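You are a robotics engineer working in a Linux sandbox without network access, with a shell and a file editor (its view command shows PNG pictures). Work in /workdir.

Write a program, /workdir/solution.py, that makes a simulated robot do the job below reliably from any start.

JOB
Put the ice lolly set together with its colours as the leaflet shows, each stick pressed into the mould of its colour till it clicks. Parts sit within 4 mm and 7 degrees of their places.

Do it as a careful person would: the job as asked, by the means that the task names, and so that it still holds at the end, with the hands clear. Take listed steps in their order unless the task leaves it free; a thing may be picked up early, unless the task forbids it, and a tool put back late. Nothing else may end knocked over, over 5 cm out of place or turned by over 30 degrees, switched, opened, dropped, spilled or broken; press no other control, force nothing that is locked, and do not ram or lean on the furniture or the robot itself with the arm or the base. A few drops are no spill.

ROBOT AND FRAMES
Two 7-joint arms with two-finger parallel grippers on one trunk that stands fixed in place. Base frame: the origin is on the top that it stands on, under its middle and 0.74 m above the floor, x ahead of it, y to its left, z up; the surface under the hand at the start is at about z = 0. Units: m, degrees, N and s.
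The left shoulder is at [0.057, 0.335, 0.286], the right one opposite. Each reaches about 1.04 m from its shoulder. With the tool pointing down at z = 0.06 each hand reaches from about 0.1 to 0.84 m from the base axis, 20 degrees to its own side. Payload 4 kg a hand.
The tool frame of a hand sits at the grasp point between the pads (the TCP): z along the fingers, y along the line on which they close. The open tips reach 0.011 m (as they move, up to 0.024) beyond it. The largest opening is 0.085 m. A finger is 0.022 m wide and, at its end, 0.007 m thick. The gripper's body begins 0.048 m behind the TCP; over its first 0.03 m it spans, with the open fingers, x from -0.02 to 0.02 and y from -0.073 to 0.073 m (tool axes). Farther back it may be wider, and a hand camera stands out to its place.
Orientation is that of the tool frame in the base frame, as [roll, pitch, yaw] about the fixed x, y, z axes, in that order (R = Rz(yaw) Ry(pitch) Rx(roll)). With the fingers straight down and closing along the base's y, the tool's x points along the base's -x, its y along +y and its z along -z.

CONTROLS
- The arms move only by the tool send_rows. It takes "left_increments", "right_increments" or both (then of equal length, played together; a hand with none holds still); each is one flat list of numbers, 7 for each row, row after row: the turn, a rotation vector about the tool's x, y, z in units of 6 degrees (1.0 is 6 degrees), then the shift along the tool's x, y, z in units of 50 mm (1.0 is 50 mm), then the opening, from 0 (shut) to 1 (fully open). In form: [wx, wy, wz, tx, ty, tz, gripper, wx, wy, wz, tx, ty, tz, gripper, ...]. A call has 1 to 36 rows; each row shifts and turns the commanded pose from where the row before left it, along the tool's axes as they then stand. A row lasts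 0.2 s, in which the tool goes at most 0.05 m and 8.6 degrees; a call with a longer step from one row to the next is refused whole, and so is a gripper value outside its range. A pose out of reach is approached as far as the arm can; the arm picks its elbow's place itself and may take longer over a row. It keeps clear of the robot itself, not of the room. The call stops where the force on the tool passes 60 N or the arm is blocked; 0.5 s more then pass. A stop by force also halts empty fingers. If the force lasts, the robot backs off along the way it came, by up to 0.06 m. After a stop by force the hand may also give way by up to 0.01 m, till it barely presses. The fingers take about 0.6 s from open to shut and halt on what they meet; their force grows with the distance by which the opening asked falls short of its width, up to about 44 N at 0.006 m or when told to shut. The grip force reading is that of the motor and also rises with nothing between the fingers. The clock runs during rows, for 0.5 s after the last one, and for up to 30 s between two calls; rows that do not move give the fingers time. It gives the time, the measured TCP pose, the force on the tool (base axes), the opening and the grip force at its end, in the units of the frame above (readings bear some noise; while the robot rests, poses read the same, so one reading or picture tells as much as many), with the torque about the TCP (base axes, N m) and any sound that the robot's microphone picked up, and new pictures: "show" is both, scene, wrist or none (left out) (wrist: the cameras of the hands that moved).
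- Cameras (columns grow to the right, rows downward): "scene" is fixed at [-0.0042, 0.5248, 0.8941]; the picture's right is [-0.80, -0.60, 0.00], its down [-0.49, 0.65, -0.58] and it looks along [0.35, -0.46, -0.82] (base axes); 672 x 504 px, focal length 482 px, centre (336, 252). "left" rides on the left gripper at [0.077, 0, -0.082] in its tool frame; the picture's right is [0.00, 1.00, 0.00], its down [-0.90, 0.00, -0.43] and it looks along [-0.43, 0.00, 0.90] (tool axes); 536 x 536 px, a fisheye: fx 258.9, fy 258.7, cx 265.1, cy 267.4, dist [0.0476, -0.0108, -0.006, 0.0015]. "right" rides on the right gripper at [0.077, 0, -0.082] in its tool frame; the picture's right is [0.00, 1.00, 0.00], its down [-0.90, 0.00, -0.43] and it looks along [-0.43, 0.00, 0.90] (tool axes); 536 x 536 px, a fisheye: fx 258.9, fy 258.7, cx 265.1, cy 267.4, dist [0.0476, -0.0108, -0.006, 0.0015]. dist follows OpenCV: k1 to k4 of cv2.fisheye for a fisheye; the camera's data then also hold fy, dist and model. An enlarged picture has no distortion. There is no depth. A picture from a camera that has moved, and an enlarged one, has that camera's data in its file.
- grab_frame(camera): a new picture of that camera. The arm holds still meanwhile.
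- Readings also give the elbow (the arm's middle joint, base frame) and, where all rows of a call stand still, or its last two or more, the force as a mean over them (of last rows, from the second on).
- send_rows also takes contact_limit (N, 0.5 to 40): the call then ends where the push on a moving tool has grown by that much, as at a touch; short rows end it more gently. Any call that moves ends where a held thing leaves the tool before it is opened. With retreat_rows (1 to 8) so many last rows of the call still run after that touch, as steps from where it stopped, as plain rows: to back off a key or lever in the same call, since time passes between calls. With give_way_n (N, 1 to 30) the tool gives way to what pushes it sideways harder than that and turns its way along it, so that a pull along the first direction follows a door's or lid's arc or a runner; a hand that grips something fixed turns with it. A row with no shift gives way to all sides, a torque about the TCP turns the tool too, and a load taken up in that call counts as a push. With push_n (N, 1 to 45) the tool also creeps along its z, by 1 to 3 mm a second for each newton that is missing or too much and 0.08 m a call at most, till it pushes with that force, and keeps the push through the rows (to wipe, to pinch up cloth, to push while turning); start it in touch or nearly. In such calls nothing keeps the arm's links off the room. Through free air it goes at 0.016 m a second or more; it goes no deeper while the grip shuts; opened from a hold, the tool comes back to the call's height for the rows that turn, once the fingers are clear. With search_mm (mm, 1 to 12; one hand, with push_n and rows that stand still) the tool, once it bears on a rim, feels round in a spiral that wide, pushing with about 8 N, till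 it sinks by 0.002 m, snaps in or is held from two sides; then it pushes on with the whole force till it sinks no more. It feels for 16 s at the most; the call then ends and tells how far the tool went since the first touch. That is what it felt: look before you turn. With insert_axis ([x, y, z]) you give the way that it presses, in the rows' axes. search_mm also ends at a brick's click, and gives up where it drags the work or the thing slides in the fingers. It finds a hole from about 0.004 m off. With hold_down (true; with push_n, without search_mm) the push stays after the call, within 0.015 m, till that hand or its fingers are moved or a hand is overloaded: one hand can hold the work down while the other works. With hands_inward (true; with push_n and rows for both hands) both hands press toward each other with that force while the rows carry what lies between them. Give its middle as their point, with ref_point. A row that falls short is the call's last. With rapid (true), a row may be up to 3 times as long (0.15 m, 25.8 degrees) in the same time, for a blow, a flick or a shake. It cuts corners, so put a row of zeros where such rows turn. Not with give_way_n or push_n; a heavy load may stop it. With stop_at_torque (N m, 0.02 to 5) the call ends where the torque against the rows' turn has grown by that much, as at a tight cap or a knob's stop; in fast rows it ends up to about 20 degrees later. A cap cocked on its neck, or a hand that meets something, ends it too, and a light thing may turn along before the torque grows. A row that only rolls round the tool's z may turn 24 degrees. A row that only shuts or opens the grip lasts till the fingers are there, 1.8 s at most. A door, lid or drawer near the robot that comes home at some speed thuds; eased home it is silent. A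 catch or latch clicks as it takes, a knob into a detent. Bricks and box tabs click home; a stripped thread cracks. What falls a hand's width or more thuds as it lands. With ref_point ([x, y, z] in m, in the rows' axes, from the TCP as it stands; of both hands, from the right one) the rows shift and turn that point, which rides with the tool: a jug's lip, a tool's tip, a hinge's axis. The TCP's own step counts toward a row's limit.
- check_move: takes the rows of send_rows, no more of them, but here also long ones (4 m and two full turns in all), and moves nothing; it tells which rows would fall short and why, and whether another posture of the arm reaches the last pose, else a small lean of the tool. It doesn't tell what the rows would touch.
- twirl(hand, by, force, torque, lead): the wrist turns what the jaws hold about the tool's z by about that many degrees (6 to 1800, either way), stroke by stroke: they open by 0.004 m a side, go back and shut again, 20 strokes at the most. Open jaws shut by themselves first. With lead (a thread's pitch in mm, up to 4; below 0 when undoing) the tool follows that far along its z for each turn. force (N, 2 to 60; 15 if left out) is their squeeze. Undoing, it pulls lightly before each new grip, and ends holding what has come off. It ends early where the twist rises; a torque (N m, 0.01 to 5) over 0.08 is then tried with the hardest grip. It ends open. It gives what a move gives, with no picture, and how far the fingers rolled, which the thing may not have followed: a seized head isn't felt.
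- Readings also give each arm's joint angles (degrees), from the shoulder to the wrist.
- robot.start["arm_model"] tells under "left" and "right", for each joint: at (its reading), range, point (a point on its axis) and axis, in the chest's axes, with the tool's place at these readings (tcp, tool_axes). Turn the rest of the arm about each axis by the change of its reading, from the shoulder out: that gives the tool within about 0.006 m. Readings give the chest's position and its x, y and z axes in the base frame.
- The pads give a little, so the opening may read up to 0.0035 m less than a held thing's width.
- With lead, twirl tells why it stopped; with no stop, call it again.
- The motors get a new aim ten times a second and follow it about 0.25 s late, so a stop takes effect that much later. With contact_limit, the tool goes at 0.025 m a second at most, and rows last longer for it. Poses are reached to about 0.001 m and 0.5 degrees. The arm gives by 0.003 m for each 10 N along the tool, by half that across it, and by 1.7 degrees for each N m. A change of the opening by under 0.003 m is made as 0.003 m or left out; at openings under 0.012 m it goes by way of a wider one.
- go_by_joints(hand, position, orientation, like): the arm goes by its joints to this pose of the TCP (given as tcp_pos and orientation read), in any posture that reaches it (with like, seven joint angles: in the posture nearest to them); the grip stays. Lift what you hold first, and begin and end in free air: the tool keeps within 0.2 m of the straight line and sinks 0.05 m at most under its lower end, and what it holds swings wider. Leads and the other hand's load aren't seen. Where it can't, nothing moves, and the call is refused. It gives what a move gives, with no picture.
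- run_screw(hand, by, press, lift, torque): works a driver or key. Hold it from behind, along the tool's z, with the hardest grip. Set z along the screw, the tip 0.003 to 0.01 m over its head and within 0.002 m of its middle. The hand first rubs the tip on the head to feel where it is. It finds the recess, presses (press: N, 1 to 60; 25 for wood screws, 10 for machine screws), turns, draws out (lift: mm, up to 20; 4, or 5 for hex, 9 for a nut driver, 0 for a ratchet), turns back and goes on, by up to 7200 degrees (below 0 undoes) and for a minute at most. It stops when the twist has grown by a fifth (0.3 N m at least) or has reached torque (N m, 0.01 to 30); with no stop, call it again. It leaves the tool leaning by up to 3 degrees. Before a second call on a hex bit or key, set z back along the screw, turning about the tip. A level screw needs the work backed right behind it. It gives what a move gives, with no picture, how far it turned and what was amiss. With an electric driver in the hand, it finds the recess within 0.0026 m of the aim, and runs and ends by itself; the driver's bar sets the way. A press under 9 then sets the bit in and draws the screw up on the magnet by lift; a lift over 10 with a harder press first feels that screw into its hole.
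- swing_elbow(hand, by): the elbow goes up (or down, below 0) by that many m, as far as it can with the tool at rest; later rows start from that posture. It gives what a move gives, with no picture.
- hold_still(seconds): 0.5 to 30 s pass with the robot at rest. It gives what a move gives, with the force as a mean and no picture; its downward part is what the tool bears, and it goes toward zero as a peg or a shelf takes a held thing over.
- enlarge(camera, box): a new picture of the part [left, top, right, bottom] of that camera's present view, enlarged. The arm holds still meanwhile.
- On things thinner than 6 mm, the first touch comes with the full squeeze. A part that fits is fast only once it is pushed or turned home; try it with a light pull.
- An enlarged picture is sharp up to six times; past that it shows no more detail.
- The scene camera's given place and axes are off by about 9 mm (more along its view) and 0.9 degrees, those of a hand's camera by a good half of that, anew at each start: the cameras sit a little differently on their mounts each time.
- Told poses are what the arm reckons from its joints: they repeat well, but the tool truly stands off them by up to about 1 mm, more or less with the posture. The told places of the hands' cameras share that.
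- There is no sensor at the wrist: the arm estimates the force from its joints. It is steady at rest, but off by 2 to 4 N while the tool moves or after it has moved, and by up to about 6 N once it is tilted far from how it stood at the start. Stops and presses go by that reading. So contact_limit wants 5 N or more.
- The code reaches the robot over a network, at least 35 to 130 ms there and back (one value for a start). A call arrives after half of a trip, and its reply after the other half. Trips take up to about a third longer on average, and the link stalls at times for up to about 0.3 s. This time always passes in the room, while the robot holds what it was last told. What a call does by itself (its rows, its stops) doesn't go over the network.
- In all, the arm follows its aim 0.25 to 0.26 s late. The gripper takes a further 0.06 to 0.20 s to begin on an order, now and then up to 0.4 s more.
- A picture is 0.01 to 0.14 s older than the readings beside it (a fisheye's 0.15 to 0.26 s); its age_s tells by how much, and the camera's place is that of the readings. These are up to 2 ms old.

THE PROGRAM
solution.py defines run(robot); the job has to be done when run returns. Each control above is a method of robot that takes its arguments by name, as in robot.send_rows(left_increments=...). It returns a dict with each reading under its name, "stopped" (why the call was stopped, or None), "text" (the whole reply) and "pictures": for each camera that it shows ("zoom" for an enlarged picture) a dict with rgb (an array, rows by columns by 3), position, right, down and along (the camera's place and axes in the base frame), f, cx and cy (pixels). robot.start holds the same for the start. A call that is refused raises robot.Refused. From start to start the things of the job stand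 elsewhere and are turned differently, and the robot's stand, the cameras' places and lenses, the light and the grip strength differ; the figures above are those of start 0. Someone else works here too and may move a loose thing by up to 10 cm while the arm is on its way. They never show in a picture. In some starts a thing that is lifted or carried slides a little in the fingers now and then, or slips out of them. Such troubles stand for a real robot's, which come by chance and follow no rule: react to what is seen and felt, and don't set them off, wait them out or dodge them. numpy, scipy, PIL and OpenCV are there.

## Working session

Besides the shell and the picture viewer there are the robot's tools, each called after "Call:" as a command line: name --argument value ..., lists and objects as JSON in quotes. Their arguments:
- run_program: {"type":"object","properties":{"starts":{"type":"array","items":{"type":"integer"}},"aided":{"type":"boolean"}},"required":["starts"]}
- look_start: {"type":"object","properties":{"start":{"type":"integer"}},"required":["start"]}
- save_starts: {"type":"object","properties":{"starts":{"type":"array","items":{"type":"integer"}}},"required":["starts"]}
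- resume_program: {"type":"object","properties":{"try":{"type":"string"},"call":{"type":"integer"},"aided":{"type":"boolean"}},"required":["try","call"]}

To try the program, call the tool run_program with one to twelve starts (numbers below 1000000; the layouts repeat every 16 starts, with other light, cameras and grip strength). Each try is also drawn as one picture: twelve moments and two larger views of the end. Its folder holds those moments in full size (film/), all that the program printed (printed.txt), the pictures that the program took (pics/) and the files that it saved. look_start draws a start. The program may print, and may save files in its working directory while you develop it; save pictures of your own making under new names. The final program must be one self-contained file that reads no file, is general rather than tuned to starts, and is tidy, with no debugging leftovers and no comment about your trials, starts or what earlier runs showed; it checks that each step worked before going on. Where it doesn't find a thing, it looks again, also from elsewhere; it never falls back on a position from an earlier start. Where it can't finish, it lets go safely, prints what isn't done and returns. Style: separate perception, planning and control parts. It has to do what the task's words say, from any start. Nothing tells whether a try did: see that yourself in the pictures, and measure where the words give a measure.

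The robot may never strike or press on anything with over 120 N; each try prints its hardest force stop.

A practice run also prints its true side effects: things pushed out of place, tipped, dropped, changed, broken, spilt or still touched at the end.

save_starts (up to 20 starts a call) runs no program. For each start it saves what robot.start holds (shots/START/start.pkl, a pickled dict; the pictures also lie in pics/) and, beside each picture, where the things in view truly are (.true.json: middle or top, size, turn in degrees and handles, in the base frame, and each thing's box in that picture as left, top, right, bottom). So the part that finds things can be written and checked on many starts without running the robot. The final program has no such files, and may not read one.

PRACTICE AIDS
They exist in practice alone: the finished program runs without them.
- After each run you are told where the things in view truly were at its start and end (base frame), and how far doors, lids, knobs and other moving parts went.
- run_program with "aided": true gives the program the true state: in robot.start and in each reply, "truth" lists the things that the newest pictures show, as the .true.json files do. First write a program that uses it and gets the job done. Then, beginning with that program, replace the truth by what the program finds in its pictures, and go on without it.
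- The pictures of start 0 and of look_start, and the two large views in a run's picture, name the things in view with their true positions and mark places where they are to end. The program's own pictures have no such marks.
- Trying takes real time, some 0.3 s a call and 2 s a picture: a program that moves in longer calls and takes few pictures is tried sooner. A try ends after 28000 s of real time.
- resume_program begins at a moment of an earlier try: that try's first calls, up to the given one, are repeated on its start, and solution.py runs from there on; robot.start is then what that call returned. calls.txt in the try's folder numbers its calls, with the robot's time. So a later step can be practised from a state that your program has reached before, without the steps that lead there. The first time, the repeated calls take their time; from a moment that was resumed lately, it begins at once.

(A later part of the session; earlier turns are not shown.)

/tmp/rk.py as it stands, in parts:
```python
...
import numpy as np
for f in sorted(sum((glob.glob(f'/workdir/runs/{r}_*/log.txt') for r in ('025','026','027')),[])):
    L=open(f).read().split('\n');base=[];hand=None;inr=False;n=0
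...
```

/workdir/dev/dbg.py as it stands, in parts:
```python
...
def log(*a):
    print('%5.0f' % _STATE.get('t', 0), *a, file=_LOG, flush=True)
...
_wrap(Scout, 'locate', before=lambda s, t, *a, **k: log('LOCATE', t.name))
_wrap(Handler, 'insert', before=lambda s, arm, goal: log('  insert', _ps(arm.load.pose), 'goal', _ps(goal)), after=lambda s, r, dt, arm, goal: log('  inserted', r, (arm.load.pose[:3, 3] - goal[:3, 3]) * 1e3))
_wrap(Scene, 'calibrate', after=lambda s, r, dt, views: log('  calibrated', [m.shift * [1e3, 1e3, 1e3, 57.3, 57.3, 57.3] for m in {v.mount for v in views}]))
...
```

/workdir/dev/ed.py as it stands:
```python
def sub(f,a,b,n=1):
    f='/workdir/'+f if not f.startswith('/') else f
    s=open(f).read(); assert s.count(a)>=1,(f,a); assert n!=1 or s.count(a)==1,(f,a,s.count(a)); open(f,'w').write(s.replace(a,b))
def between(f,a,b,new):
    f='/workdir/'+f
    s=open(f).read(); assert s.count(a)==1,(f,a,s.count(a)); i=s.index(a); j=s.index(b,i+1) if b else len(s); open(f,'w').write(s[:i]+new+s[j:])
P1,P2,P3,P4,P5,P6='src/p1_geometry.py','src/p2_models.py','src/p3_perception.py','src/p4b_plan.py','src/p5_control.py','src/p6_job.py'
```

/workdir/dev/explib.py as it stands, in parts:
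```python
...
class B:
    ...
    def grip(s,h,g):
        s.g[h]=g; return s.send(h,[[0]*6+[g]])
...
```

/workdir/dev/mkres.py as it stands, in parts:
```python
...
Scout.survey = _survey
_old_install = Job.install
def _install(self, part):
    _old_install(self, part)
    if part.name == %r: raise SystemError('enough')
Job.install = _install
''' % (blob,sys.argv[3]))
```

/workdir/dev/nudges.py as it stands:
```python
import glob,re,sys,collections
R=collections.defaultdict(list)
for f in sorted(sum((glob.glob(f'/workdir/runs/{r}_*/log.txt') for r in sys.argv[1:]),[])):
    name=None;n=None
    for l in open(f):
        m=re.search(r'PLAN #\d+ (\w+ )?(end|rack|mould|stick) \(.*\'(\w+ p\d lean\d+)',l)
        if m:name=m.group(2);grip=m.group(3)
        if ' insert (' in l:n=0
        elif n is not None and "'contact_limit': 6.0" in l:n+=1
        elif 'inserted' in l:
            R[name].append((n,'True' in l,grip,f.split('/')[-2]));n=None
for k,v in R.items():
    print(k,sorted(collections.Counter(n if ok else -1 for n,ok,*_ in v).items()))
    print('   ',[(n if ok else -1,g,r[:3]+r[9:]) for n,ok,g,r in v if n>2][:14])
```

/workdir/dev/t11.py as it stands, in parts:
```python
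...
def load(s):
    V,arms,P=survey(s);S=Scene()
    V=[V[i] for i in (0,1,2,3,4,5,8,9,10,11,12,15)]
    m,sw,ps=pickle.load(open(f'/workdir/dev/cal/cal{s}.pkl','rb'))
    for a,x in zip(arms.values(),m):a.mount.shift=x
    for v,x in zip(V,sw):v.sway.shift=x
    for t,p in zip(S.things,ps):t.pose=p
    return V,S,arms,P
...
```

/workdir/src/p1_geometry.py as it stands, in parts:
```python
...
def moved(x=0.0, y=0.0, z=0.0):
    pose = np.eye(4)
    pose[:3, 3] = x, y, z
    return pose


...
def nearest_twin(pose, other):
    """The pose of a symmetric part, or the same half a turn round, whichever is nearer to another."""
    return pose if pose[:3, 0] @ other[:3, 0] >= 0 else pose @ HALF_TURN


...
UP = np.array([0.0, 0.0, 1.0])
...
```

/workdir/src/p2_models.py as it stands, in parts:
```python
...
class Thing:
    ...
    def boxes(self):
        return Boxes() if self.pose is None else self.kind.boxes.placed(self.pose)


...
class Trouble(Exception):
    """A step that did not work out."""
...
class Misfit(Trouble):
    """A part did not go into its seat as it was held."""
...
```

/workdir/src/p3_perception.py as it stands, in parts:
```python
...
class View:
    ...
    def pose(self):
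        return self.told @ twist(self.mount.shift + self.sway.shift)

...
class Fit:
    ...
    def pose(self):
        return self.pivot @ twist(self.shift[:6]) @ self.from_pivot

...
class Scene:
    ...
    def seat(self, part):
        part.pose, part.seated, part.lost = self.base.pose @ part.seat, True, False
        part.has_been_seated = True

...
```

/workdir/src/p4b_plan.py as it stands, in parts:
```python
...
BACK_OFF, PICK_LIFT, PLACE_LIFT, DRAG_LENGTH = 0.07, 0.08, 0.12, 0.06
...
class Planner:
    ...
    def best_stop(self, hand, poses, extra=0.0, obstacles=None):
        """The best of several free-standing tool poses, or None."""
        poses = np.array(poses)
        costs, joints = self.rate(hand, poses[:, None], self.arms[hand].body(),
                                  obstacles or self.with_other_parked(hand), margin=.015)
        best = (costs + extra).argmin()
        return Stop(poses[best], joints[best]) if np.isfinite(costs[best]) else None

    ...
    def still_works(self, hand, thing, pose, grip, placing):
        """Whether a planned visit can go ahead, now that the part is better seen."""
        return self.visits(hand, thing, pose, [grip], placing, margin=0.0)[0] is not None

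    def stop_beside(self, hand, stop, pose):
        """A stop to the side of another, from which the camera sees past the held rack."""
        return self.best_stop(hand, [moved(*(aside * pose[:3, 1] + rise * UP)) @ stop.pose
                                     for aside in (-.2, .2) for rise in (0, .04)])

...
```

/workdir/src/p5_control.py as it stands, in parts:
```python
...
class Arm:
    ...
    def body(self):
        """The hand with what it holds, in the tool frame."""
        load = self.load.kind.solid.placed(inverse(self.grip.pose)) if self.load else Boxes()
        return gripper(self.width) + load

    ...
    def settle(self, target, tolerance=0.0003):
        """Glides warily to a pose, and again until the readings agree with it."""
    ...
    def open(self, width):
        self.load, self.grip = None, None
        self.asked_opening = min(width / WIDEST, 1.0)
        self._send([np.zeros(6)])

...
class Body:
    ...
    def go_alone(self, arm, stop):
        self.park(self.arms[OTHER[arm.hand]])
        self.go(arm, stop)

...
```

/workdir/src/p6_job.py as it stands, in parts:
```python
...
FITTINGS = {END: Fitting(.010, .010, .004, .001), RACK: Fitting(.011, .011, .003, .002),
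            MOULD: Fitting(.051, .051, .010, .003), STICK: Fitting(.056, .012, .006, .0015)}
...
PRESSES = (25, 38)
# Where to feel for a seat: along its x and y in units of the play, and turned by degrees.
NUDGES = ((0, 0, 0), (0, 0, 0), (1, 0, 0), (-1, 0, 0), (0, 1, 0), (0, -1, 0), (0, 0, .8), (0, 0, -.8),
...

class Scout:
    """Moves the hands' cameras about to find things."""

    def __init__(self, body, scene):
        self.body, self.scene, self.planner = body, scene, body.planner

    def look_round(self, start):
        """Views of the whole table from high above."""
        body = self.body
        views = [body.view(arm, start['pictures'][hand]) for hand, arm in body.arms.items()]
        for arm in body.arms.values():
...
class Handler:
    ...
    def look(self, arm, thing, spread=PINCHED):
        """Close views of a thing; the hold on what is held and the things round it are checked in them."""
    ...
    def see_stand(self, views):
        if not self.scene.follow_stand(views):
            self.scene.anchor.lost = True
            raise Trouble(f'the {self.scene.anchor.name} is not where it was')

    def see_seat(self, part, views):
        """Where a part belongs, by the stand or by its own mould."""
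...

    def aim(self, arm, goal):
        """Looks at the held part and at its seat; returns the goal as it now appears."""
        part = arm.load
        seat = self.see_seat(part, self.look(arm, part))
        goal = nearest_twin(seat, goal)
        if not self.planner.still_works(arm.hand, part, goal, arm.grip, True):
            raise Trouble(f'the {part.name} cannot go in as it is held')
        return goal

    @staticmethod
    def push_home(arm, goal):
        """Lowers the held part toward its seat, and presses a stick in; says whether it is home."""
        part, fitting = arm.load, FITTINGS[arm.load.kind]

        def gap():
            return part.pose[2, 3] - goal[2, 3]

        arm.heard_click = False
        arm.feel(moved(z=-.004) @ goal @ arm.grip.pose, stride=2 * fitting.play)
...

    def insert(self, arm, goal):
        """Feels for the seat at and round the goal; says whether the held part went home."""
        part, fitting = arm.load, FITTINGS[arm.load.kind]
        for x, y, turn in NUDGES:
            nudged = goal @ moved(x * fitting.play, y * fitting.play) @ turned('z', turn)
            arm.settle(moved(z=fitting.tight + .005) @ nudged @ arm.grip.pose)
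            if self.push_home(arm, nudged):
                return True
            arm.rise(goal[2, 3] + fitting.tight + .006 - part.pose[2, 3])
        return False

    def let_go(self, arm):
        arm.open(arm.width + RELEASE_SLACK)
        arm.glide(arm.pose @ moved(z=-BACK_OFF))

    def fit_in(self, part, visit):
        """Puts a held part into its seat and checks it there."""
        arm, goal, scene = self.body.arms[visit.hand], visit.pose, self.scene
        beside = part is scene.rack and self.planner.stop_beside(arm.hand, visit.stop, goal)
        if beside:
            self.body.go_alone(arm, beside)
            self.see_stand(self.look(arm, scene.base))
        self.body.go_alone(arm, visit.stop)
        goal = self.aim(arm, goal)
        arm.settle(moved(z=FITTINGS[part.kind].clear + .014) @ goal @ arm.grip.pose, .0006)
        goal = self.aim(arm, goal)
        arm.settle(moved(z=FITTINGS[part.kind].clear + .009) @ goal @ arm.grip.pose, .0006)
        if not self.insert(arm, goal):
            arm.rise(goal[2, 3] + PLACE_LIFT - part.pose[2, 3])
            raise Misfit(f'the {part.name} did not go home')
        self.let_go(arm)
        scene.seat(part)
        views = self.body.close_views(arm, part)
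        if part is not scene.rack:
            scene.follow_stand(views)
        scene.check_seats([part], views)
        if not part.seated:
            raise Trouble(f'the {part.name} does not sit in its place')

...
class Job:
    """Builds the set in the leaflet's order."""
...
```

View /tmp/m.png

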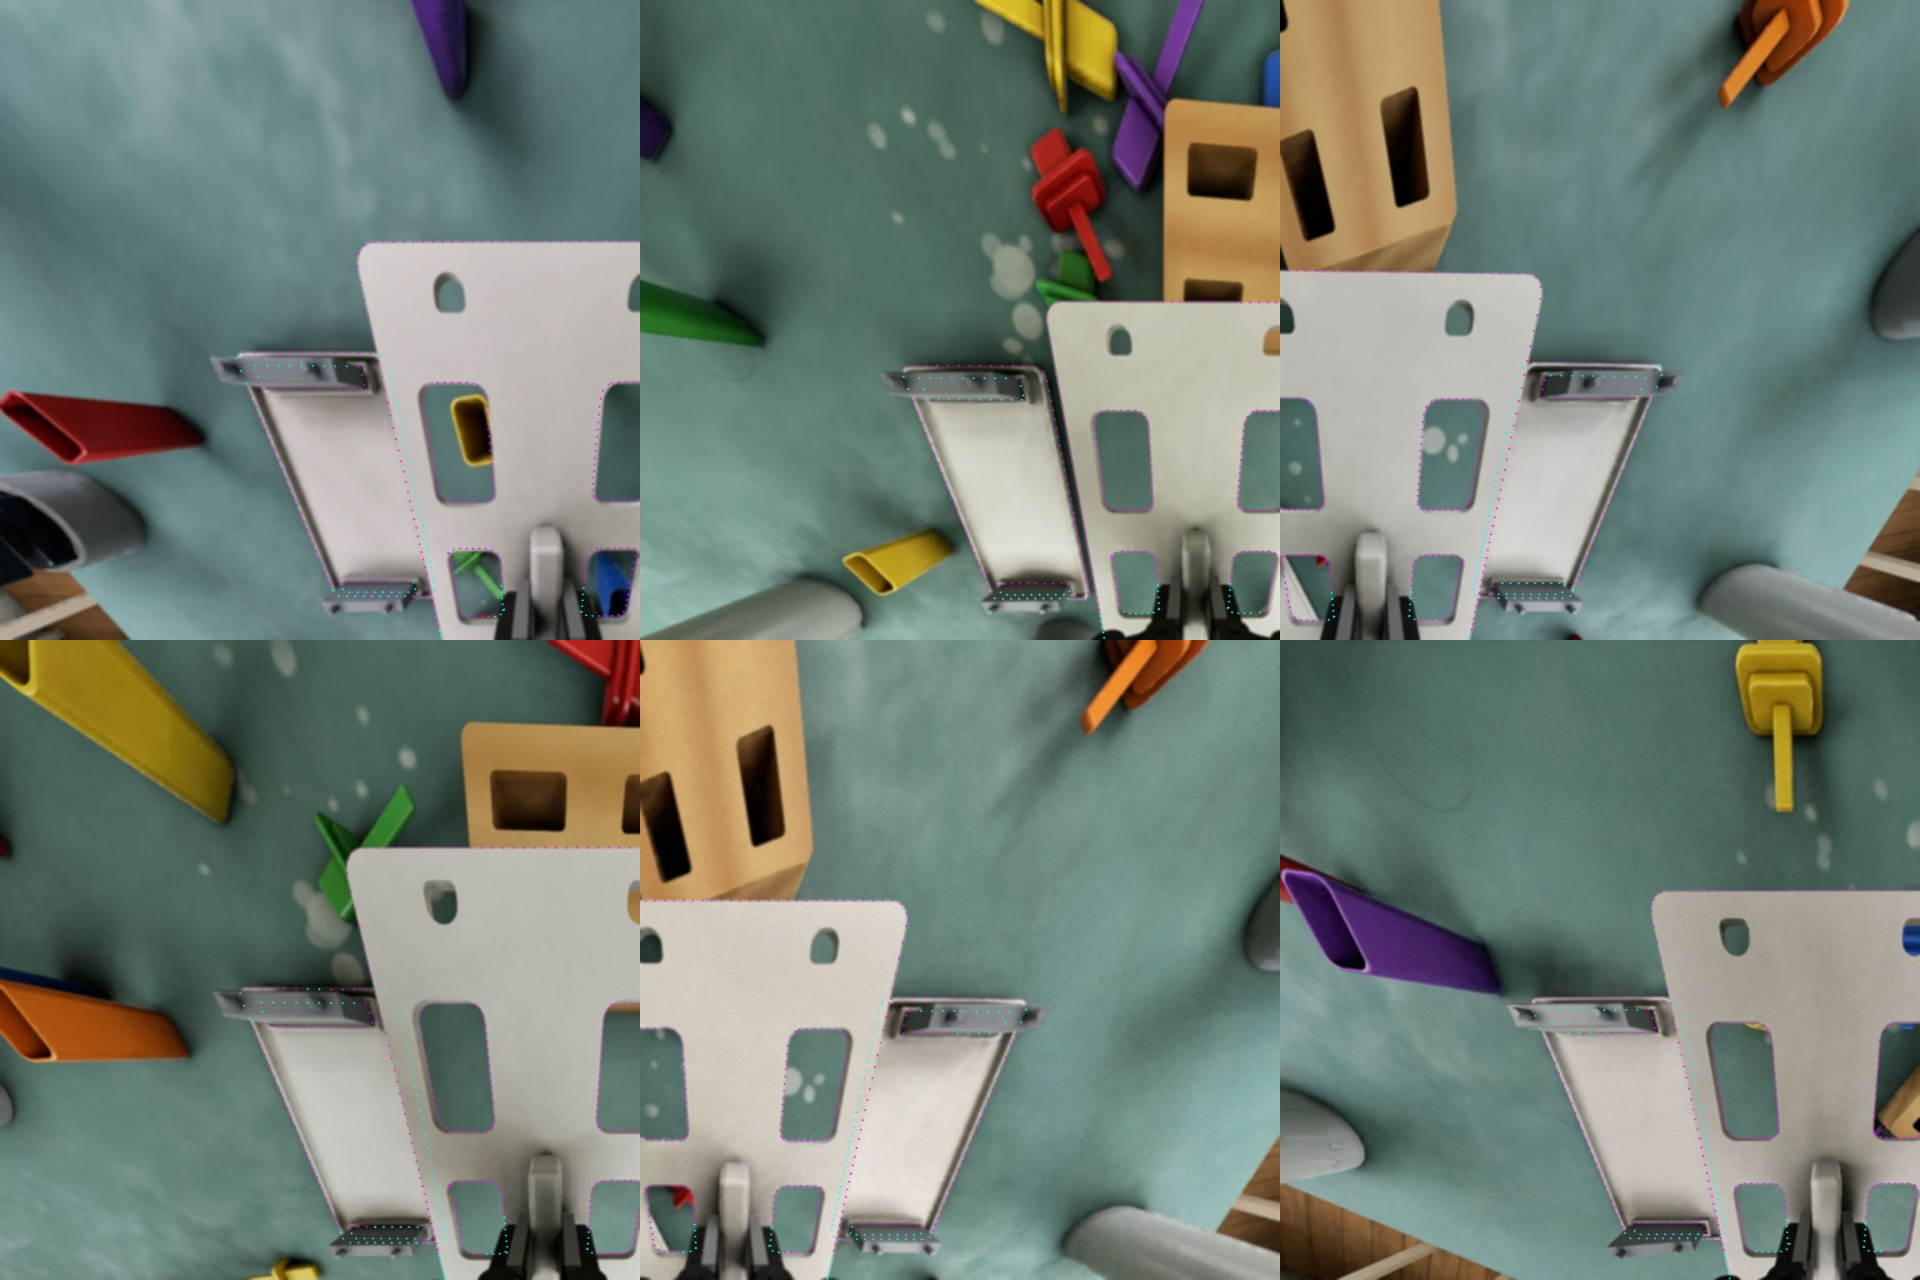

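```bash
cd /workdir && python - <<'E'
exec(open('/workdir/dev/ed.py').read())
between(P6,'# Where to feel for a seat:','\n\nclass Scout','''# Where to feel for a seat after each look at it: along its x and y in units of the play, and turned by degrees.
NUDGES = (((0, 0, 0), (0, 0, 0)),
          ((0, 0, 0), (1, 0, 0), (-1, 0, 0), (0, 1, 0), (0, -1, 0), (0, 0, .8), (0, 0, -.8)),
          ((0, 0, 0), (1, 1, 0), (-1, -1, 0), (1, -1, 0), (-1, 1, 0),
           (0, 2.2, 0), (0, -2.2, 0), (2.2, 0, 0), (-2.2, 0, 0)))
''')
between(P6,'    def aim(self, arm, goal):','    @staticmethod\n    def push_home','''    def see_past_rack(self, arm, visit):
        """Looks at the base from both sides, since the held rack hides it from above."""
        views = []
        for stop in self.planner.stops_beside(visit):
            self.body.go_alone(arm, stop)
            for view in self.look(arm, self.scene.base):
                view.blockers += arm.load.boxes()
                views.append(view)
        if views:
            self.see_stand(views)

    def line_up(self, arm, visit):
        """Brings the held part just over its seat, by eye; returns the goal as it last appeared."""
        part, goal = arm.load, visit.pose
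        if part is self.scene.rack:
            self.see_past_rack(arm, visit)
        self.body.go_alone(arm, visit.stop)
        for height in (.014, .009):
            goal = nearest_twin(self.see_seat(part, self.look(arm, part)), goal)
            if not self.planner.still_works(arm.hand, part, goal, arm.grip, True):
                raise Trouble(f'the {part.name} cannot go in as it is held')
            arm.settle(moved(z=FITTINGS[part.kind].clear + height) @ goal @ arm.grip.pose, .0006)
        return goal

''')
sub(P6,"def insert(self, arm, goal):","def insert(self, arm, goal, nudges):")
sub(P6,"for x, y, turn in NUDGES:","for x, y, turn in nudges:")
between(P6,'        arm, goal, scene = self.body.arms[visit.hand], visit.pose, self.scene\n','        self.let_go(arm)\n        scene.seat(part)','''        arm, scene = self.body.arms[visit.hand], self.scene
        for nudges in NUDGES:
            if self.insert(arm, self.line_up(arm, visit), nudges):
                break
            arm.rise(visit.pose[2, 3] + PLACE_LIFT - part.pose[2, 3])
        else:
            raise Misfit(f'the {part.name} did not go home')
''')
between(P4,'    def stop_beside(','    @staticmethod\n    def hands_fit','''    def stops_beside(self, visit):
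        """Stops to either side of a visit's own, as far as there are any."""
        stops = [self.best_stop(visit.hand, [moved(*(aside * visit.pose[:3, 1] + rise * UP)) @ visit.stop.pose
                                             for rise in (0, .04)]) for aside in (-.2, .2)]
        return list(filter(None, stops))

''')
sub('dev/dbg.py',"before=lambda s, arm, goal: log('  insert'","before=lambda s, arm, goal, n: log('  insert'")
sub('dev/dbg.py',"after=lambda s, r, dt, arm, goal: log('  inserted'","after=lambda s, r, dt, arm, goal, n: log('  inserted'")
open('/workdir/dev/xrack.py','w').write('''
_old_install = Job.install
def _install(self, part):
    _old_install(self, part)
    if part.name == 'rack': raise SystemError('enough')
Job.install = _install
_pf = traceback.format_exc
traceback.format_exc = lambda: 'enough' if 'enough' in _pf() else _pf()
''')
E
grep -n "__add__\|__iadd__" -A4 src/p1_geometry.py; sed -n '/def see_stand/,/def lay_down/p' src/p6_job.py; python dev/build.py dbg xrack
```

```text
118:    def __add__(self, other):
119-        return Boxes(np.concatenate([self.poses, other.poses]),
120-                     np.concatenate([self.halves, other.halves]))
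121-
122-    def placed(self, pose):
    def see_stand(self, views):
        if not self.scene.follow_stand(views):
            self.scene.anchor.lost = True
            raise Trouble(f'the {self.scene.anchor.name} is not where it was')

    def see_seat(self, part, views):
        """Where a part belongs, by the stand or by its own mould."""
        scene, mouth = self.scene, None
        if part.kind is STICK:
            mouth = (scene.mouth(part.colour, views, scene.SURE)
                     or scene.mouth(part.colour, views, scene.FAIR if scene.follow_stand(views) else scene.GOOD))
        if not mouth and part is not scene.rack:
            self.see_stand(views)
        seat = scene.base.pose @ part.seat
        if mouth:
            seat[:2, 3] = mouth
        return seat

    def see_past_rack(self, arm, visit):
        """Looks at the base from both sides, since the held rack hides it from above."""
        views = []
        for stop in self.planner.stops_beside(visit):
            self.body.go_alone(arm, stop)
            for view in self.look(arm, self.scene.base):
                view.blockers += arm.load.boxes()
                views.append(view)
        if views:
            self.see_stand(views)

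    def line_up(self, arm, visit):
        """Brings the held part just over its seat, by eye; returns the goal as it last appeared."""
        part, goal = arm.load, visit.pose
        if part is self.scene.rack:
            self.see_past_rack(arm, visit)
        self.body.go_alone(arm, visit.stop)
        for height in (.014, .009):
            goal = nearest_twin(self.see_seat(part, self.look(arm, part)), goal)
            if not self.planner.still_works(arm.hand, part, goal, arm.grip, True):
                raise Trouble(f'the {part.name} cannot go in as it is held')
            arm.settle(moved(z=FITTINGS[part.kind].clear + height) @ goal @ arm.grip.pose, .0006)
        return goal

    @staticmethod
    def push_home(arm, goal):
        """Lowers the held part toward its seat, and presses a stick in; says whether it is home."""
        part, fitting = arm.load, FITTINGS[arm.load.kind]

        def gap():
            return part.pose[2, 3] - goal[2, 3]

        arm.heard_click = False
        arm.feel(moved(z=-.004) @ goal @ arm.grip.pose, stride=2 * fitting.play)
        if not arm.heard_click and .003 < gap() < fitting.tight - .004:
            arm.feel(moved(z=-.004 - gap()) @ arm.pose, 10, .002)
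        if part.kind is not STICK:
            return gap() < fitting.home
        for force in PRESSES:
            if gap() < fitting.home and not arm.heard_click:
                arm.feel(moved(z=-.045) @ arm.pose, force, .002)
        # A stick that has clicked before brings its mould along, and has only to go all the way down.
        return arm.heard_click or part.has_been_seated and gap() < 0

    def insert(self, arm, goal, nudges):
        """Feels for the seat at and round the goal; says whether the held part went home."""
        part, fitting = arm.load, FITTINGS[arm.load.kind]
        for x, y, turn in nudges:
            nudged = goal @ moved(x * fitting.play, y * fitting.play) @ turned('z', turn)
            arm.settle(moved(z=fitting.tight + .005) @ nudged @ arm.grip.pose)
            if self.push_home(arm, nudged):
                return True
            arm.rise(goal[2, 3] + fitting.tight + .006 - part.pose[2, 3])
        return False

    def let_go(self, arm):
        arm.open(arm.width + RELEASE_SLACK)
        arm.glide(arm.pose @ moved(z=-BACK_OFF))

    def fit_in(self, part, visit):
        """Puts a held part into its seat and checks it there."""
        arm, scene = self.body.arms[visit.hand], self.scene
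        for nudges in NUDGES:
            if self.insert(arm, self.line_up(arm, visit), nudges):
                break
            arm.rise(visit.pose[2, 3] + PLACE_LIFT - part.pose[2, 3])
        else:
            raise Misfit(f'the {part.name} did not go home')
        self.let_go(arm)
        scene.seat(part)
        views = self.body.close_views(arm, part)
        if part is not scene.rack:
            scene.follow_stand(views)
        scene.check_seats([part], views)
        if not part.seated:
            raise Trouble(f'the {part.name} does not sit in its place')

    def lay_down(self, part, visit):
2284 lines
```

Call:
run_program --starts '[50,59,48,70,80,76]' --aided true

```text
start 50: the program ran to its end; ended at 245 s after 129 calls; force stops 0; side effects: none; picture: runs/029_start50/film.png
truly, at the start (base frame, m): lolly stand base middle [0.311, 0.02, 0.008], turned -90.0 degrees; stand end middle [0.339, 0.327, 0.028], turned 132.0 degrees; stand end middle [0.537, 0.043, 0.028], turned 52.0 degrees; mould rack middle [0.254, -0.257, 0.014], turned 18.0 degrees; red lolly mould middle [0.156, 0.092, 0.04], turned 117.0 degrees; orange lolly mould middle [0.424, 0.367, 0.04], turned -5.0 degrees; yellow lolly mould middle [0.462, 0.091, 0.04], turned 99.0 degrees; green lolly mould middle [0.556, 0.15, 0.04], turned 142.0 degrees; blue lolly mould middle [0.59, -0.068, 0.04], turned -89.0 degrees; purple lolly mould middle [0.453, 0.313, 0.04], turned 81.0 degrees; red lolly stick middle [0.571, -0.278, 0.018], turned 130.0 degrees; orange lolly stick middle [0.593, -0.385, 0.018], turned -41.0 degrees; yellow lolly stick middle [0.58, -0.163, 0.018], turned -166.0 degrees; green lolly stick middle [0.437, -0.06, 0.018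], turned -139.0 degrees; blue lolly stick middle [0.394, -0.407, 0.018], turned 124.0 degrees; purple lolly stick middle [0.441, -0.255, 0.052], turned -90.0 degrees
truly, at the end (base frame, m): lolly stand base middle [0.311, 0.02, 0.008], turned -90.0 degrees; stand end middle [0.31, 0.133, 0.033], turned 90.0 degrees; stand end middle [0.312, -0.092, 0.033], turned 90.0 degrees; mould rack middle [0.311, 0.02, 0.065], turned -90.0 degrees; red lolly mould middle [0.156, 0.092, 0.04], turned 117.0 degrees; orange lolly mould middle [0.424, 0.367, 0.04], turned -5.0 degrees; yellow lolly mould middle [0.462, 0.091, 0.04], turned 99.0 degrees; green lolly mould middle [0.556, 0.15, 0.04], turned 142.0 degrees; blue lolly mould middle [0.59, -0.068, 0.04], turned -89.0 degrees; purple lolly mould middle [0.453, 0.313, 0.04], turned 81.0 degrees; red lolly stick middle [0.571, -0.278, 0.018], turned 130.0 degrees; orange lolly stick middle [0.593, -0.385, 0.018], turned -41.0 degrees; yellow lolly stick middle [0.58, -0.163, 0.018], turned -166.0 degrees; green lolly stick middle [0.437, -0.06, 0.018], turned -139.0 degrees; blue lolly stick middle [0.394, -0.407, 0.018], turned 124.0 degrees; purple lolly stick middle [0.441, -0.255, 0.052], turned -90.0 degrees
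enough

start 59: the program ran to its end; ended at 330 s after 172 calls; force stops 0; side effects: none; picture: runs/029_start59/film.png
truly, at the start (base frame, m): lolly stand base middle [0.22, 0.025, 0.008], turned 3.0 degrees; stand end middle [0.342, 0.362, 0.028], turned 65.0 degrees; stand end middle [0.404, 0.146, 0.028], turned 175.0 degrees; mould rack middle [0.178, -0.189, 0.014], turned -4.0 degrees; red lolly mould middle [0.513, 0.305, 0.04], turned -67.0 degrees; orange lolly mould middle [0.463, 0.411, 0.04], turned -88.0 degrees; yellow lolly mould middle [0.166, 0.133, 0.04], turned 23.0 degrees; green lolly mould middle [0.372, 0.237, 0.04], turned 54.0 degrees; blue lolly mould middle [0.456, 0.297, 0.04], turned -90.0 degrees; purple lolly mould middle [0.482, 0.224, 0.04], turned -58.0 degrees; red lolly stick middle [0.45, -0.082, 0.018], turned 118.0 degrees; orange lolly stick middle [0.579, -0.292, 0.018], turned -42.0 degrees; yellow lolly stick middle [0.528, -0.068, 0.018], turned -6.0 degrees; green lolly stick middle [0.388, -0.067, 0.018], turned 79.0 degrees; blue lolly stick middle [0.524, -0.256, 0.018], turned -172.0 degrees; purple lolly stick middle [0.51, -0.143, 0.018], turned -128.0 degrees
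truly, at the end (base frame, m): lolly stand base middle [0.22, 0.024, 0.008], turned 3.0 degrees; stand end middle [0.109, 0.018, 0.033], turned -177.0 degrees; stand end middle [0.332, 0.031, 0.033], turned -177.0 degrees; mould rack middle [0.221, 0.025, 0.065], turned 4.0 degrees; red lolly mould middle [0.513, 0.305, 0.04], turned -67.0 degrees; orange lolly mould middle [0.463, 0.411, 0.04], turned -88.0 degrees; yellow lolly mould middle [0.166, 0.133, 0.04], turned 23.0 degrees; green lolly mould middle [0.372, 0.237, 0.04], turned 54.0 degrees; blue lolly mould middle [0.456, 0.297, 0.04], turned -90.0 degrees; purple lolly mould middle [0.482, 0.224, 0.04], turned -58.0 degrees; red lolly stick middle [0.45, -0.082, 0.018], turned 118.0 degrees; orange lolly stick middle [0.579, -0.292, 0.018], turned -42.0 degrees; yellow lolly stick middle [0.528, -0.068, 0.018], turned -6.0 degrees; green lolly stick middle [0.388, -0.067, 0.018], turned 79.0 degrees; blue lolly stick middle [0.524, -0.256, 0.018], turned -172.0 degrees; purple lolly stick middle [0.51, -0.143, 0.018], turned -128.0 degrees
enough

start 48: the program ran to its end; ended at 242 s after 123 calls; force stops 0; side effects: none; picture: runs/029_start48/film.png
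truly, at the start (base frame, m): lolly stand base middle [0.321, 0.125, 0.008], turned -105.0 degrees; stand end middle [0.471, 0.056, 0.028], turned -3.0 degrees; stand end middle [0.471, 0.185, 0.028], turned 16.0 degrees; mould rack middle [0.32, -0.218, 0.014], turned -92.0 degrees; red lolly mould middle [0.274, 0.368, 0.04], turned -70.0 degrees; orange lolly mould middle [0.383, 0.509, 0.04], turned 22.0 degrees; yellow lolly mould middle [0.289, 0.492, 0.04], turned -119.0 degrees; green lolly mould middle [0.537, 0.265, 0.04], turned -167.0 degrees; blue lolly mould middle [0.467, 0.476, 0.04], turned -29.0 degrees; purple lolly mould middle [0.402, 0.385, 0.04], turned -117.0 degrees; red lolly stick middle [0.585, 0.101, 0.018], turned -147.0 degrees; orange lolly stick middle [0.205, -0.151, 0.018], turned -54.0 degrees; yellow lolly stick middle [0.443, -0.35, 0.018], turned -126.0 degrees; green lolly stick middle [0.504, -0.05, 0.018], turned -124.0 degrees; blue lolly stick middle [0.594, -0.303, 0.018], turned -159.0 degrees; purple lolly stick middle [0.591, -0.151, 0.018], turned 67.0 degrees
truly, at the end (base frame, m): lolly stand base middle [0.321, 0.126, 0.008], turned -105.0 degrees; stand end middle [0.292, 0.017, 0.033], turned 75.0 degrees; stand end middle [0.35, 0.234, 0.033], turned -105.0 degrees; mould rack middle [0.321, 0.126, 0.065], turned -105.0 degrees; red lolly mould middle [0.274, 0.368, 0.04], turned -70.0 degrees; orange lolly mould middle [0.383, 0.509, 0.04], turned 22.0 degrees; yellow lolly mould middle [0.289, 0.492, 0.04], turned -119.0 degrees; green lolly mould middle [0.537, 0.265, 0.04], turned -167.0 degrees; blue lolly mould middle [0.467, 0.476, 0.04], turned -29.0 degrees; purple lolly mould middle [0.402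, 0.385, 0.04], turned -117.0 degrees; red lolly stick middle [0.585, 0.101, 0.018], turned -147.0 degrees; orange lolly stick middle [0.205, -0.151, 0.018], turned -54.0 degrees; yellow lolly stick middle [0.443, -0.35, 0.018], turned -126.0 degrees; green lolly stick middle [0.504, -0.05, 0.018], turned -124.0 degrees; blue lolly stick middle [0.594, -0.303, 0.018], turned -159.0 degrees; purple lolly stick middle [0.591, -0.151, 0.018], turned 67.0 degrees
enough

start 70: the program ran to its end; ended at 348 s after 154 calls; force stops 0; side effects: none; picture: runs/029_start70/film.png
truly, at the start (base frame, m): lolly stand base middle [0.399, -0.055, 0.008], turned 91.0 degrees; stand end middle [0.142, -0.027, 0.028], turned 33.0 degrees; stand end middle [0.231, -0.112, 0.028], turned -144.0 degrees; mould rack middle [0.569, -0.156, 0.014], turned -74.0 degrees; red lolly mould middle [0.184, 0.167, 0.04], turned 135.0 degrees; orange lolly mould middle [0.244, 0.039, 0.04], turned 95.0 degrees; yellow lolly mould middle [0.366, 0.188, 0.04], turned -128.0 degrees; green lolly mould middle [0.048, 0.15, 0.04], turned -166.0 degrees; blue lolly mould middle [0.186, 0.066, 0.04], turned 0.0 degrees; purple lolly mould middle [0.015, 0.206, 0.04], turned 166.0 degrees; red lolly stick middle [0.624, 0.228, 0.018], turned 84.0 degrees; orange lolly stick middle [0.691, 0.339, 0.018], turned -159.0 degrees; yellow lolly stick middle [0.34, 0.009, 0.023], turned 101.0 degrees; green lolly stick middle [0.468, 0.148, 0.018], turned -63.0 degrees; blue lolly stick middle [0.787, -0.146, 0.018], turned 115.0 degrees; purple lolly stick middle [0.799, 0.161, 0.018], turned -8.0 degrees
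truly, at the end (base frame, m): lolly stand base middle [0.399, -0.055, 0.008], turned 91.0 degrees; stand end middle [0.397, 0.057, 0.033], turned 90.0 degrees; stand end middle [0.4, -0.167, 0.033], turned -89.0 degrees; mould rack middle [0.398, -0.055, 0.065], turned -89.0 degrees; red lolly mould middle [0.184, 0.167, 0.04], turned 135.0 degrees; orange lolly mould middle [0.244, 0.039, 0.04], turned 95.0 degrees; yellow lolly mould middle [0.366, 0.188, 0.04], turned -128.0 degrees; green lolly mould middle [0.048, 0.15, 0.04], turned -166.0 degrees; blue lolly mould middle [0.186, 0.066, 0.04], turned 0.0 degrees; purple lolly mould middle [0.015, 0.206, 0.04], turned 166.0 degrees; red lolly stick middle [0.624, 0.228, 0.018], turned 84.0 degrees; orange lolly stick middle [0.691, 0.339, 0.018], turned -159.0 degrees; yellow lolly stick middle [0.176, -0.193, 0.018], turned 45.0 degrees; green lolly stick middle [0.468, 0.148, 0.018], turned -63.0 degrees; blue lolly stick middle [0.787, -0.146, 0.018], turned 115.0 degrees; purple lolly stick middle [0.799, 0.161, 0.018], turned -8.0 degrees
enough

start 80: the program ran to its end; ended at 467 s after 211 calls; force stops 0; side effects: none; picture: runs/029_start80/film.png
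truly, at the start (base frame, m): lolly stand base middle [0.321, 0.125, 0.008], turned -105.0 degrees; stand end middle [0.471, 0.056, 0.028], turned -3.0 degrees; stand end middle [0.471, 0.185, 0.028], turned 16.0 degrees; mould rack middle [0.32, -0.218, 0.014], turned -92.0 degrees; red lolly mould middle [0.274, 0.368, 0.04], turned -70.0 degrees; orange lolly mould middle [0.383, 0.509, 0.04], turned 22.0 degrees; yellow lolly mould middle [0.289, 0.492, 0.04], turned -119.0 degrees; green lolly mould middle [0.537, 0.265, 0.04], turned -167.0 degrees; blue lolly mould middle [0.467, 0.476, 0.04], turned -29.0 degrees; purple lolly mould middle [0.402, 0.385, 0.04], turned -117.0 degrees; red lolly stick middle [0.585, 0.101, 0.018], turned -147.0 degrees; orange lolly stick middle [0.205, -0.151, 0.018], turned -54.0 degrees; yellow lolly stick middle [0.443, -0.35, 0.018], turned -126.0 degrees; green lolly stick middle [0.504, -0.05, 0.018], turned -124.0 degrees; blue lolly stick middle [0.594, -0.303, 0.018], turned -159.0 degrees; purple lolly stick middle [0.591, -0.151, 0.018], turned 67.0 degrees
truly, at the end (base frame, m): lolly stand base middle [0.321, 0.125, 0.008], turned -105.0 degrees; stand end middle [0.293, 0.017, 0.033], turned 75.0 degrees; stand end middle [0.351, 0.234, 0.033], turned 75.0 degrees; mould rack middle [0.322, 0.125, 0.065], turned -105.0 degrees; red lolly mould middle [0.274, 0.368, 0.04], turned -70.0 degrees; orange lolly mould middle [0.383, 0.509, 0.04], turned 22.0 degrees; yellow lolly mould middle [0.289, 0.492, 0.04], turned -119.0 degrees; green lolly mould middle [0.537, 0.265, 0.04], turned -167.0 degrees; blue lolly mould middle [0.467, 0.476, 0.04], turned -29.0 degrees; purple lolly mould middle [0.402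, 0.385, 0.04], turned -117.0 degrees; red lolly stick middle [0.585, 0.101, 0.018], turned -147.0 degrees; orange lolly stick middle [0.205, -0.151, 0.018], turned -54.0 degrees; yellow lolly stick middle [0.443, -0.35, 0.018], turned -126.0 degrees; green lolly stick middle [0.504, -0.05, 0.018], turned -124.0 degrees; blue lolly stick middle [0.594, -0.303, 0.018], turned -159.0 degrees; purple lolly stick middle [0.591, -0.151, 0.018], turned 67.0 degrees
Looking everything over: the second end slipped out of the left hand.
enough

start 76: the program ran to its end; ended at 268 s after 138 calls; force stops 0; side effects: none; picture: runs/029_start76/film.png
truly, at the start (base frame, m): lolly stand base middle [0.364, -0.109, 0.008], turned 128.0 degrees; stand end middle [0.169, 0.244, 0.028], turned -65.0 degrees; stand end middle [0.148, 0.094, 0.028], turned 175.0 degrees; mould rack middle [0.668, -0.148, 0.014], turned -113.0 degrees; red lolly mould middle [0.096, -0.068, 0.04], turned -143.0 degrees; orange lolly mould middle [-0.035, 0.187, 0.04], turned 96.0 degrees; yellow lolly mould middle [0.4, 0.071, 0.04], turned -174.0 degrees; green lolly mould middle [0.088, 0.104, 0.04], turned -138.0 degrees; blue lolly mould middle [0.044, 0.214, 0.04], turned -170.0 degrees; purple lolly mould middle [0.19, -0.049, 0.04], turned 121.0 degrees; red lolly stick middle [0.793, 0.077, 0.018], turned -37.0 degrees; orange lolly stick middle [0.612, 0.234, 0.018], turned -104.0 degrees; yellow lolly stick middle [0.334, 0.211, 0.018], turned -142.0 degrees; green lolly stick middle [0.736, 0.304, 0.018], turned -178.0 degrees; blue lolly stick middle [0.487, 0.175, 0.018], turned -146.0 degrees; purple lolly stick middle [0.567, 0.04, 0.018], turned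 -96.0 degrees
truly, at the end (base frame, m): lolly stand base middle [0.364, -0.108, 0.008], turned 128.0 degrees; stand end middle [0.295, -0.02, 0.033], turned -52.0 degrees; stand end middle [0.434, -0.196, 0.033], turned 128.0 degrees; mould rack middle [0.365, -0.108, 0.065], turned -52.0 degrees; red lolly mould middle [0.096, -0.068, 0.04], turned -143.0 degrees; orange lolly mould middle [-0.035, 0.187, 0.04], turned 96.0 degrees; yellow lolly mould middle [0.4, 0.071, 0.04], turned -174.0 degrees; green lolly mould middle [0.088, 0.104, 0.04], turned -138.0 degrees; blue lolly mould middle [0.044, 0.214, 0.04], turned -170.0 degrees; purple lolly mould middle [0.19, -0.049, 0.04], turned 121.0 degrees; red lolly stick middle [0.793, 0.077, 0.018], turned -37.0 degrees; orange lolly stick middle [0.612, 0.234, 0.018], turned -104.0 degrees; yellow lolly stick middle [0.334, 0.211, 0.018], turned -142.0 degrees; green lolly stick middle [0.736, 0.304, 0.018], turned -178.0 degrees; blue lolly stick middle [0.487, 0.175, 0.018], turned -146.0 degrees; purple lolly stick middle [0.567, 0.04, 0.018], turned -96.0 degrees
enough
```

```bash
cd /workdir && sed -i "s/('025','026','027')/sys.argv[1:]/" /tmp/rk.py && python /tmp/rk.py 029; python dev/nudges.py 029; for r in 50 59 48 70 80 76; do echo == $r; awk '/PLAN.*rack.*None, None/{p=1} p' runs/029_start$r/log.txt | grep -v "seated\|DOUBT" | cut -c1-170 | head -24; done
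```

```text
029 48 l 0 n 1 True | prior l [-0.4 -0.6] yaw 0.0 | beside q0.80 n104 [-0.   0.8]
029 50 l 0 n 1 True | prior l [-0.2 -0.6] yaw 0.1 | beside q0.86 n184 [-0.2 -0.5]
029 59 l 0 n 1 True | prior r [1.6 1.4] yaw 0.3 | beside q0.84 n139 [-0.5 -0.3]
029 70 r 0 n 1 True | prior l [1.1 2.8] yaw -0.1 | beside q0.70 n192 [-0.6 -1.6]
029 76 r 0 n 1 True | prior l [-1.  -1.9] yaw 0.1 | beside q0.88 n201 [0. 1.]
029 80 l 0 n 1 True | prior r [-0.5 -1. ] yaw -0.2 | beside q0.79 n94 [-0.8  3.3]
end [(1, 11), (2, 1)]
    []
rack [(1, 6)]
    []
== 50
  205 PLAN #104 rack ('0.4', None, None, 'left p0 lean0 pen0') 0.0s
  211    held rack v38 q0.96 f0.97 n805 (110.8 22.3 209.6|-0.1 -0.2 -89.3) shift [-1.7 -0.7  0.8  0.2  0.  -0.3  0. ] 3.2s
  218    held rack v40 q0.90 f0.90 n873 (511.4 24.9 169.7|0.0 0.0 -89.4) shift [-0.2  0.2  0.1 -0.1 -0.   0.1 -0. ] 3.2s
  218    refit base v40 q0.86 f0.94 n184 (310.5 21.6 0.5|-0.0 -0.0 -89.7) shift [ 0.1 -0.   0.5 -0.   0.  -0.1  0.4] 
  224    held rack v41 q0.92 f0.94 n548 (310.7 23.5 169.7|-0.0 0.1 -89.4) shift [ 0.2 -0.4 -0.  -0.1 -0.   0.  -0. ] 1.8s
  233    held rack v42 q0.90 f0.92 n549 (310.3 22.6 75.7|0.0 0.0 -89.8) shift [ 0.   0.4  0.   0.   0.  -0.   0.1] 1.8s
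  238   insert (310.4 21.9 71.1|0.0 0.0 -89.8) goal (310.5 21.6 50.7|0.0 0.0 -89.7)
  242    #126 send l {'contact_limit': 6.0} [311.1  19.7  84. ] F [ 0.1 -0.9  2.9] w12.2 row 5 : 
  242   inserted True [ 0.5 -0.2 -0.1]
  245 enough
  245 END real 430 cpu 111
== 59
  301 PLAN #150 rack ('0.3', None, None, 'left p0 lean0 pen0') 0.1s
  303    held rack v46 q0.91 f0.93 n752 (232.7 -174.6 170.2|-0.2 -0.2 -176.8) shift [ 0.6 -0.9  0.9  0.2 -0.3  0.   0. ] 2.9s
  303    refit base v46 q0.84 f0.94 n139 (222.3 25.8 -0.0|-0.0 0.0 -177.0) shift [ 2.1  1.9 -0.   0.  -0.  -0.3 -0.1] 
  309    held rack v47 q0.85 f0.87 n474 (221.0 25.0 170.1|-0.1 -0.2 -176.8) shift [ 0.2 -0.1 -0.2 -0.2  0.   0.  -0. ] 1.8s
  318    held rack v48 q0.92 f0.94 n473 (221.7 26.5 75.5|0.1 0.3 -176.9) shift [-0.2 -0.1  0.3 -0.1  0.  -0.1  0. ] 1.3s
  322   insert (222.1 26.0 70.4|-0.0 0.1 -177.2) goal (222.3 25.8 50.7|0.0 0.0 -177.0)
  327    #168 send l {'contact_limit': 6.0} [221.2  24.7  84.3] F [-1.5 -1.8  0.9] w12.0 row 6 : 
  327   inserted True [-0.5 -0.3 -0.1]
  330 enough
  330 END real 480 cpu 111
== 48
  212 PLAN #104 rack ('0.4', None, None, 'left p0 lean0 pen0') 0.1s
  217    held rack v38 q0.95 f0.97 n836 (518.2 74.0 169.6|0.1 -0.1 74.7) shift [-0.5 -1.8  0.9  0.  -0.1  0.3 -0.1] 3.2s
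  217    refit base v38 q0.80 f0.93 n104 (322.0 126.8 -0.1|-0.0 -0.0 -105.0) shift [-1.3  0.7 -0.1  0.   0.   0.  -0.2] 
  223    held rack v39 q0.89 f0.88 n530 (324.8 126.0 170.0|0.1 -0.1 74.7) shift [ 0.4 -0.   0.3  0.  -0.1 -0.  -0. ] 1.7s
  230    held rack v40 q0.92 f0.95 n533 (322.3 127.0 76.1|0.3 -0.1 74.7) shift [-0.1 -0.5  0.1 -0.2 -0.   0.1  0.1] 1.8s
  233   insert (321.9 126.3 70.5|0.1 0.2 74.7) goal (321.9 126.8 50.7|0.0 0.0 74.9)
  238    #119 send l {'contact_limit': 6.0} [320.3 127.   90.1] F [-0.5  0.   0.3] w12.1 row 5 : 
  239    #120 send l {'contact_limit': 10} [320.8 126.6  83.6] F [-1.1  0.1  7.2] w12.1 
  239   inserted True [ 0.9 -0.2 -0.9]
  242 enough
  242 END real 417 cpu 105
== 70
  316 PLAN #134 rack ('0.2', None, None, 'right p0 lean0 pen0') 0.1s
  318    held rack v46 q0.94 f0.94 n838 (598.1 -50.5 169.5|0.1 0.0 91.8) shift [ 0.   1.9  0.9  0.1 -0.1 -0.3 -0.1] 2.9s
  325    held rack v48 q0.92 f0.93 n772 (198.3 -59.5 209.9|0.1 0.0 91.8) shift [ 0.3  0.1 -0.   0.1  0.   0.  -0. ] 2.8s
  325    refit base v48 q0.70 f0.67 n192 (401.0 -56.9 0.6|-0.0 0.1 -88.6) shift [ 4.4 -1.6  0.6  0.1  0.   0.1  0.3] 
  331    held rack v49 q0.88 f0.90 n517 (398.5 -55.0 163.9|-0.1 0.2 91.9) shift [ 0.3 -0.  -4.3 -0.3  6.8 -0.2  0. ] 1.5s
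  337    held rack v50 q0.92 f0.91 n517 (399.3 -56.7 74.9|0.3 0.4 91.4) shift [-0.2 -0.2  0.7  0.3 -0.  -0.   0. ] 1.6s
  340   insert (399.0 -55.8 70.1|0.1 -0.1 91.4) goal (399.1 -56.1 50.7|0.0 0.0 91.3)
  346    #151 send r {'contact_limit': 6.0} [397.7 -57.4  90.9] F [ 0.8 -0.5 -1. ] w12.1 row 5 : 
  346   inserted True [ 0.3 -0.2  0.5]
  348 enough
  348 END real 555 cpu 176
== 80
  439 PLAN #192 rack ('0.4', None, None, 'left p0 lean0 pen0') 0.0s
  444    held rack v62 q0.91 f0.92 n813 (512.3 73.8 170.2|0.2 0.1 75.2) shift [ 0.7  2.4  1.3 -0.1 -0.1 -0.1 -0. ] 2.6s
  444    refit base v62 q0.79 f0.94 n94 (317.1 126.1 -0.1|-0.0 0.0 -104.8) shift [-4.2  0.7 -0.1  0.  -0.   0.2 -0.2] 
  450    held rack v63 q0.89 f0.90 n505 (318.6 124.8 170.2|0.1 0.0 75.2) shift [ 0.3  0.1 -0.2 -0.  -0.   0.   0. ] 1.4s
  457    held rack v64 q0.88 f0.91 n504 (320.7 124.6 76.2|0.2 -0.0 75.3) shift [ 0.  -0.2 -0.4  0.  -0.  -0.1  0.1] 1.5s
  460   insert (320.9 124.6 70.8|-0.2 0.3 74.8) goal (320.7 125.1 50.7|0.0 0.0 75.0)
  465    #208 send l {'contact_limit': 6.0} [322.3 126.3  84.2] F [-0.2  0.3  1.8] w12.0 row 6 : 
  465   inserted True [-0.2  0.9  0.7]
  467 enough
  467 END real 632 cpu 184
== 76
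  232 PLAN #115 rack ('0.3', None, None, 'right p0 lean0 pen0') 0.0s
  235    held rack v38 q0.92 f0.94 n781 (525.2 17.5 169.7|-0.0 0.2 128.1) shift [-0.1  1.2 -8.9  0.1  6.7  0.1 -0.1] 3.1s
  242    held rack v40 q0.94 f0.94 n796 (211.1 -230.2 209.6|0.1 0.1 128.0) shift [ 0.2 -0.1 -0.3  0.1  0.2 -0.  -0.1] 3.5s
  242    refit base v40 q0.88 f0.97 n201 (364.5 -107.9 0.6|-0.0 0.0 -51.9) shift [-2.9 -0.9  0.6  0.   0.  -0.1  0.2] 
  248    held rack v41 q0.92 f0.91 n510 (367.7 -105.8 170.0|0.1 0.1 128.1) shift [ 0.5 -0.2 -0.   0.  -0.  -0.1 -0. ] 1.8s
  257    held rack v42 q0.88 f0.89 n510 (364.9 -108.8 76.2|-0.4 0.1 128.5) shift [-0.1 -0.   0.2 -0.1 -0.1  0.1 -0. ] 1.8s
  261   insert (364.2 -108.4 70.8|0.1 0.1 128.0) goal (364.5 -107.9 50.7|0.0 0.0 128.1)
  266    #135 send r {'contact_limit': 6.0} [ 365.  -108.2   84.4] F [-0.6  0.3  0.2] w12.1 row 5 : 
  266   inserted True [0.8 0.6 0.4]
  268 enough
  268 END real 426 cpu 97
```

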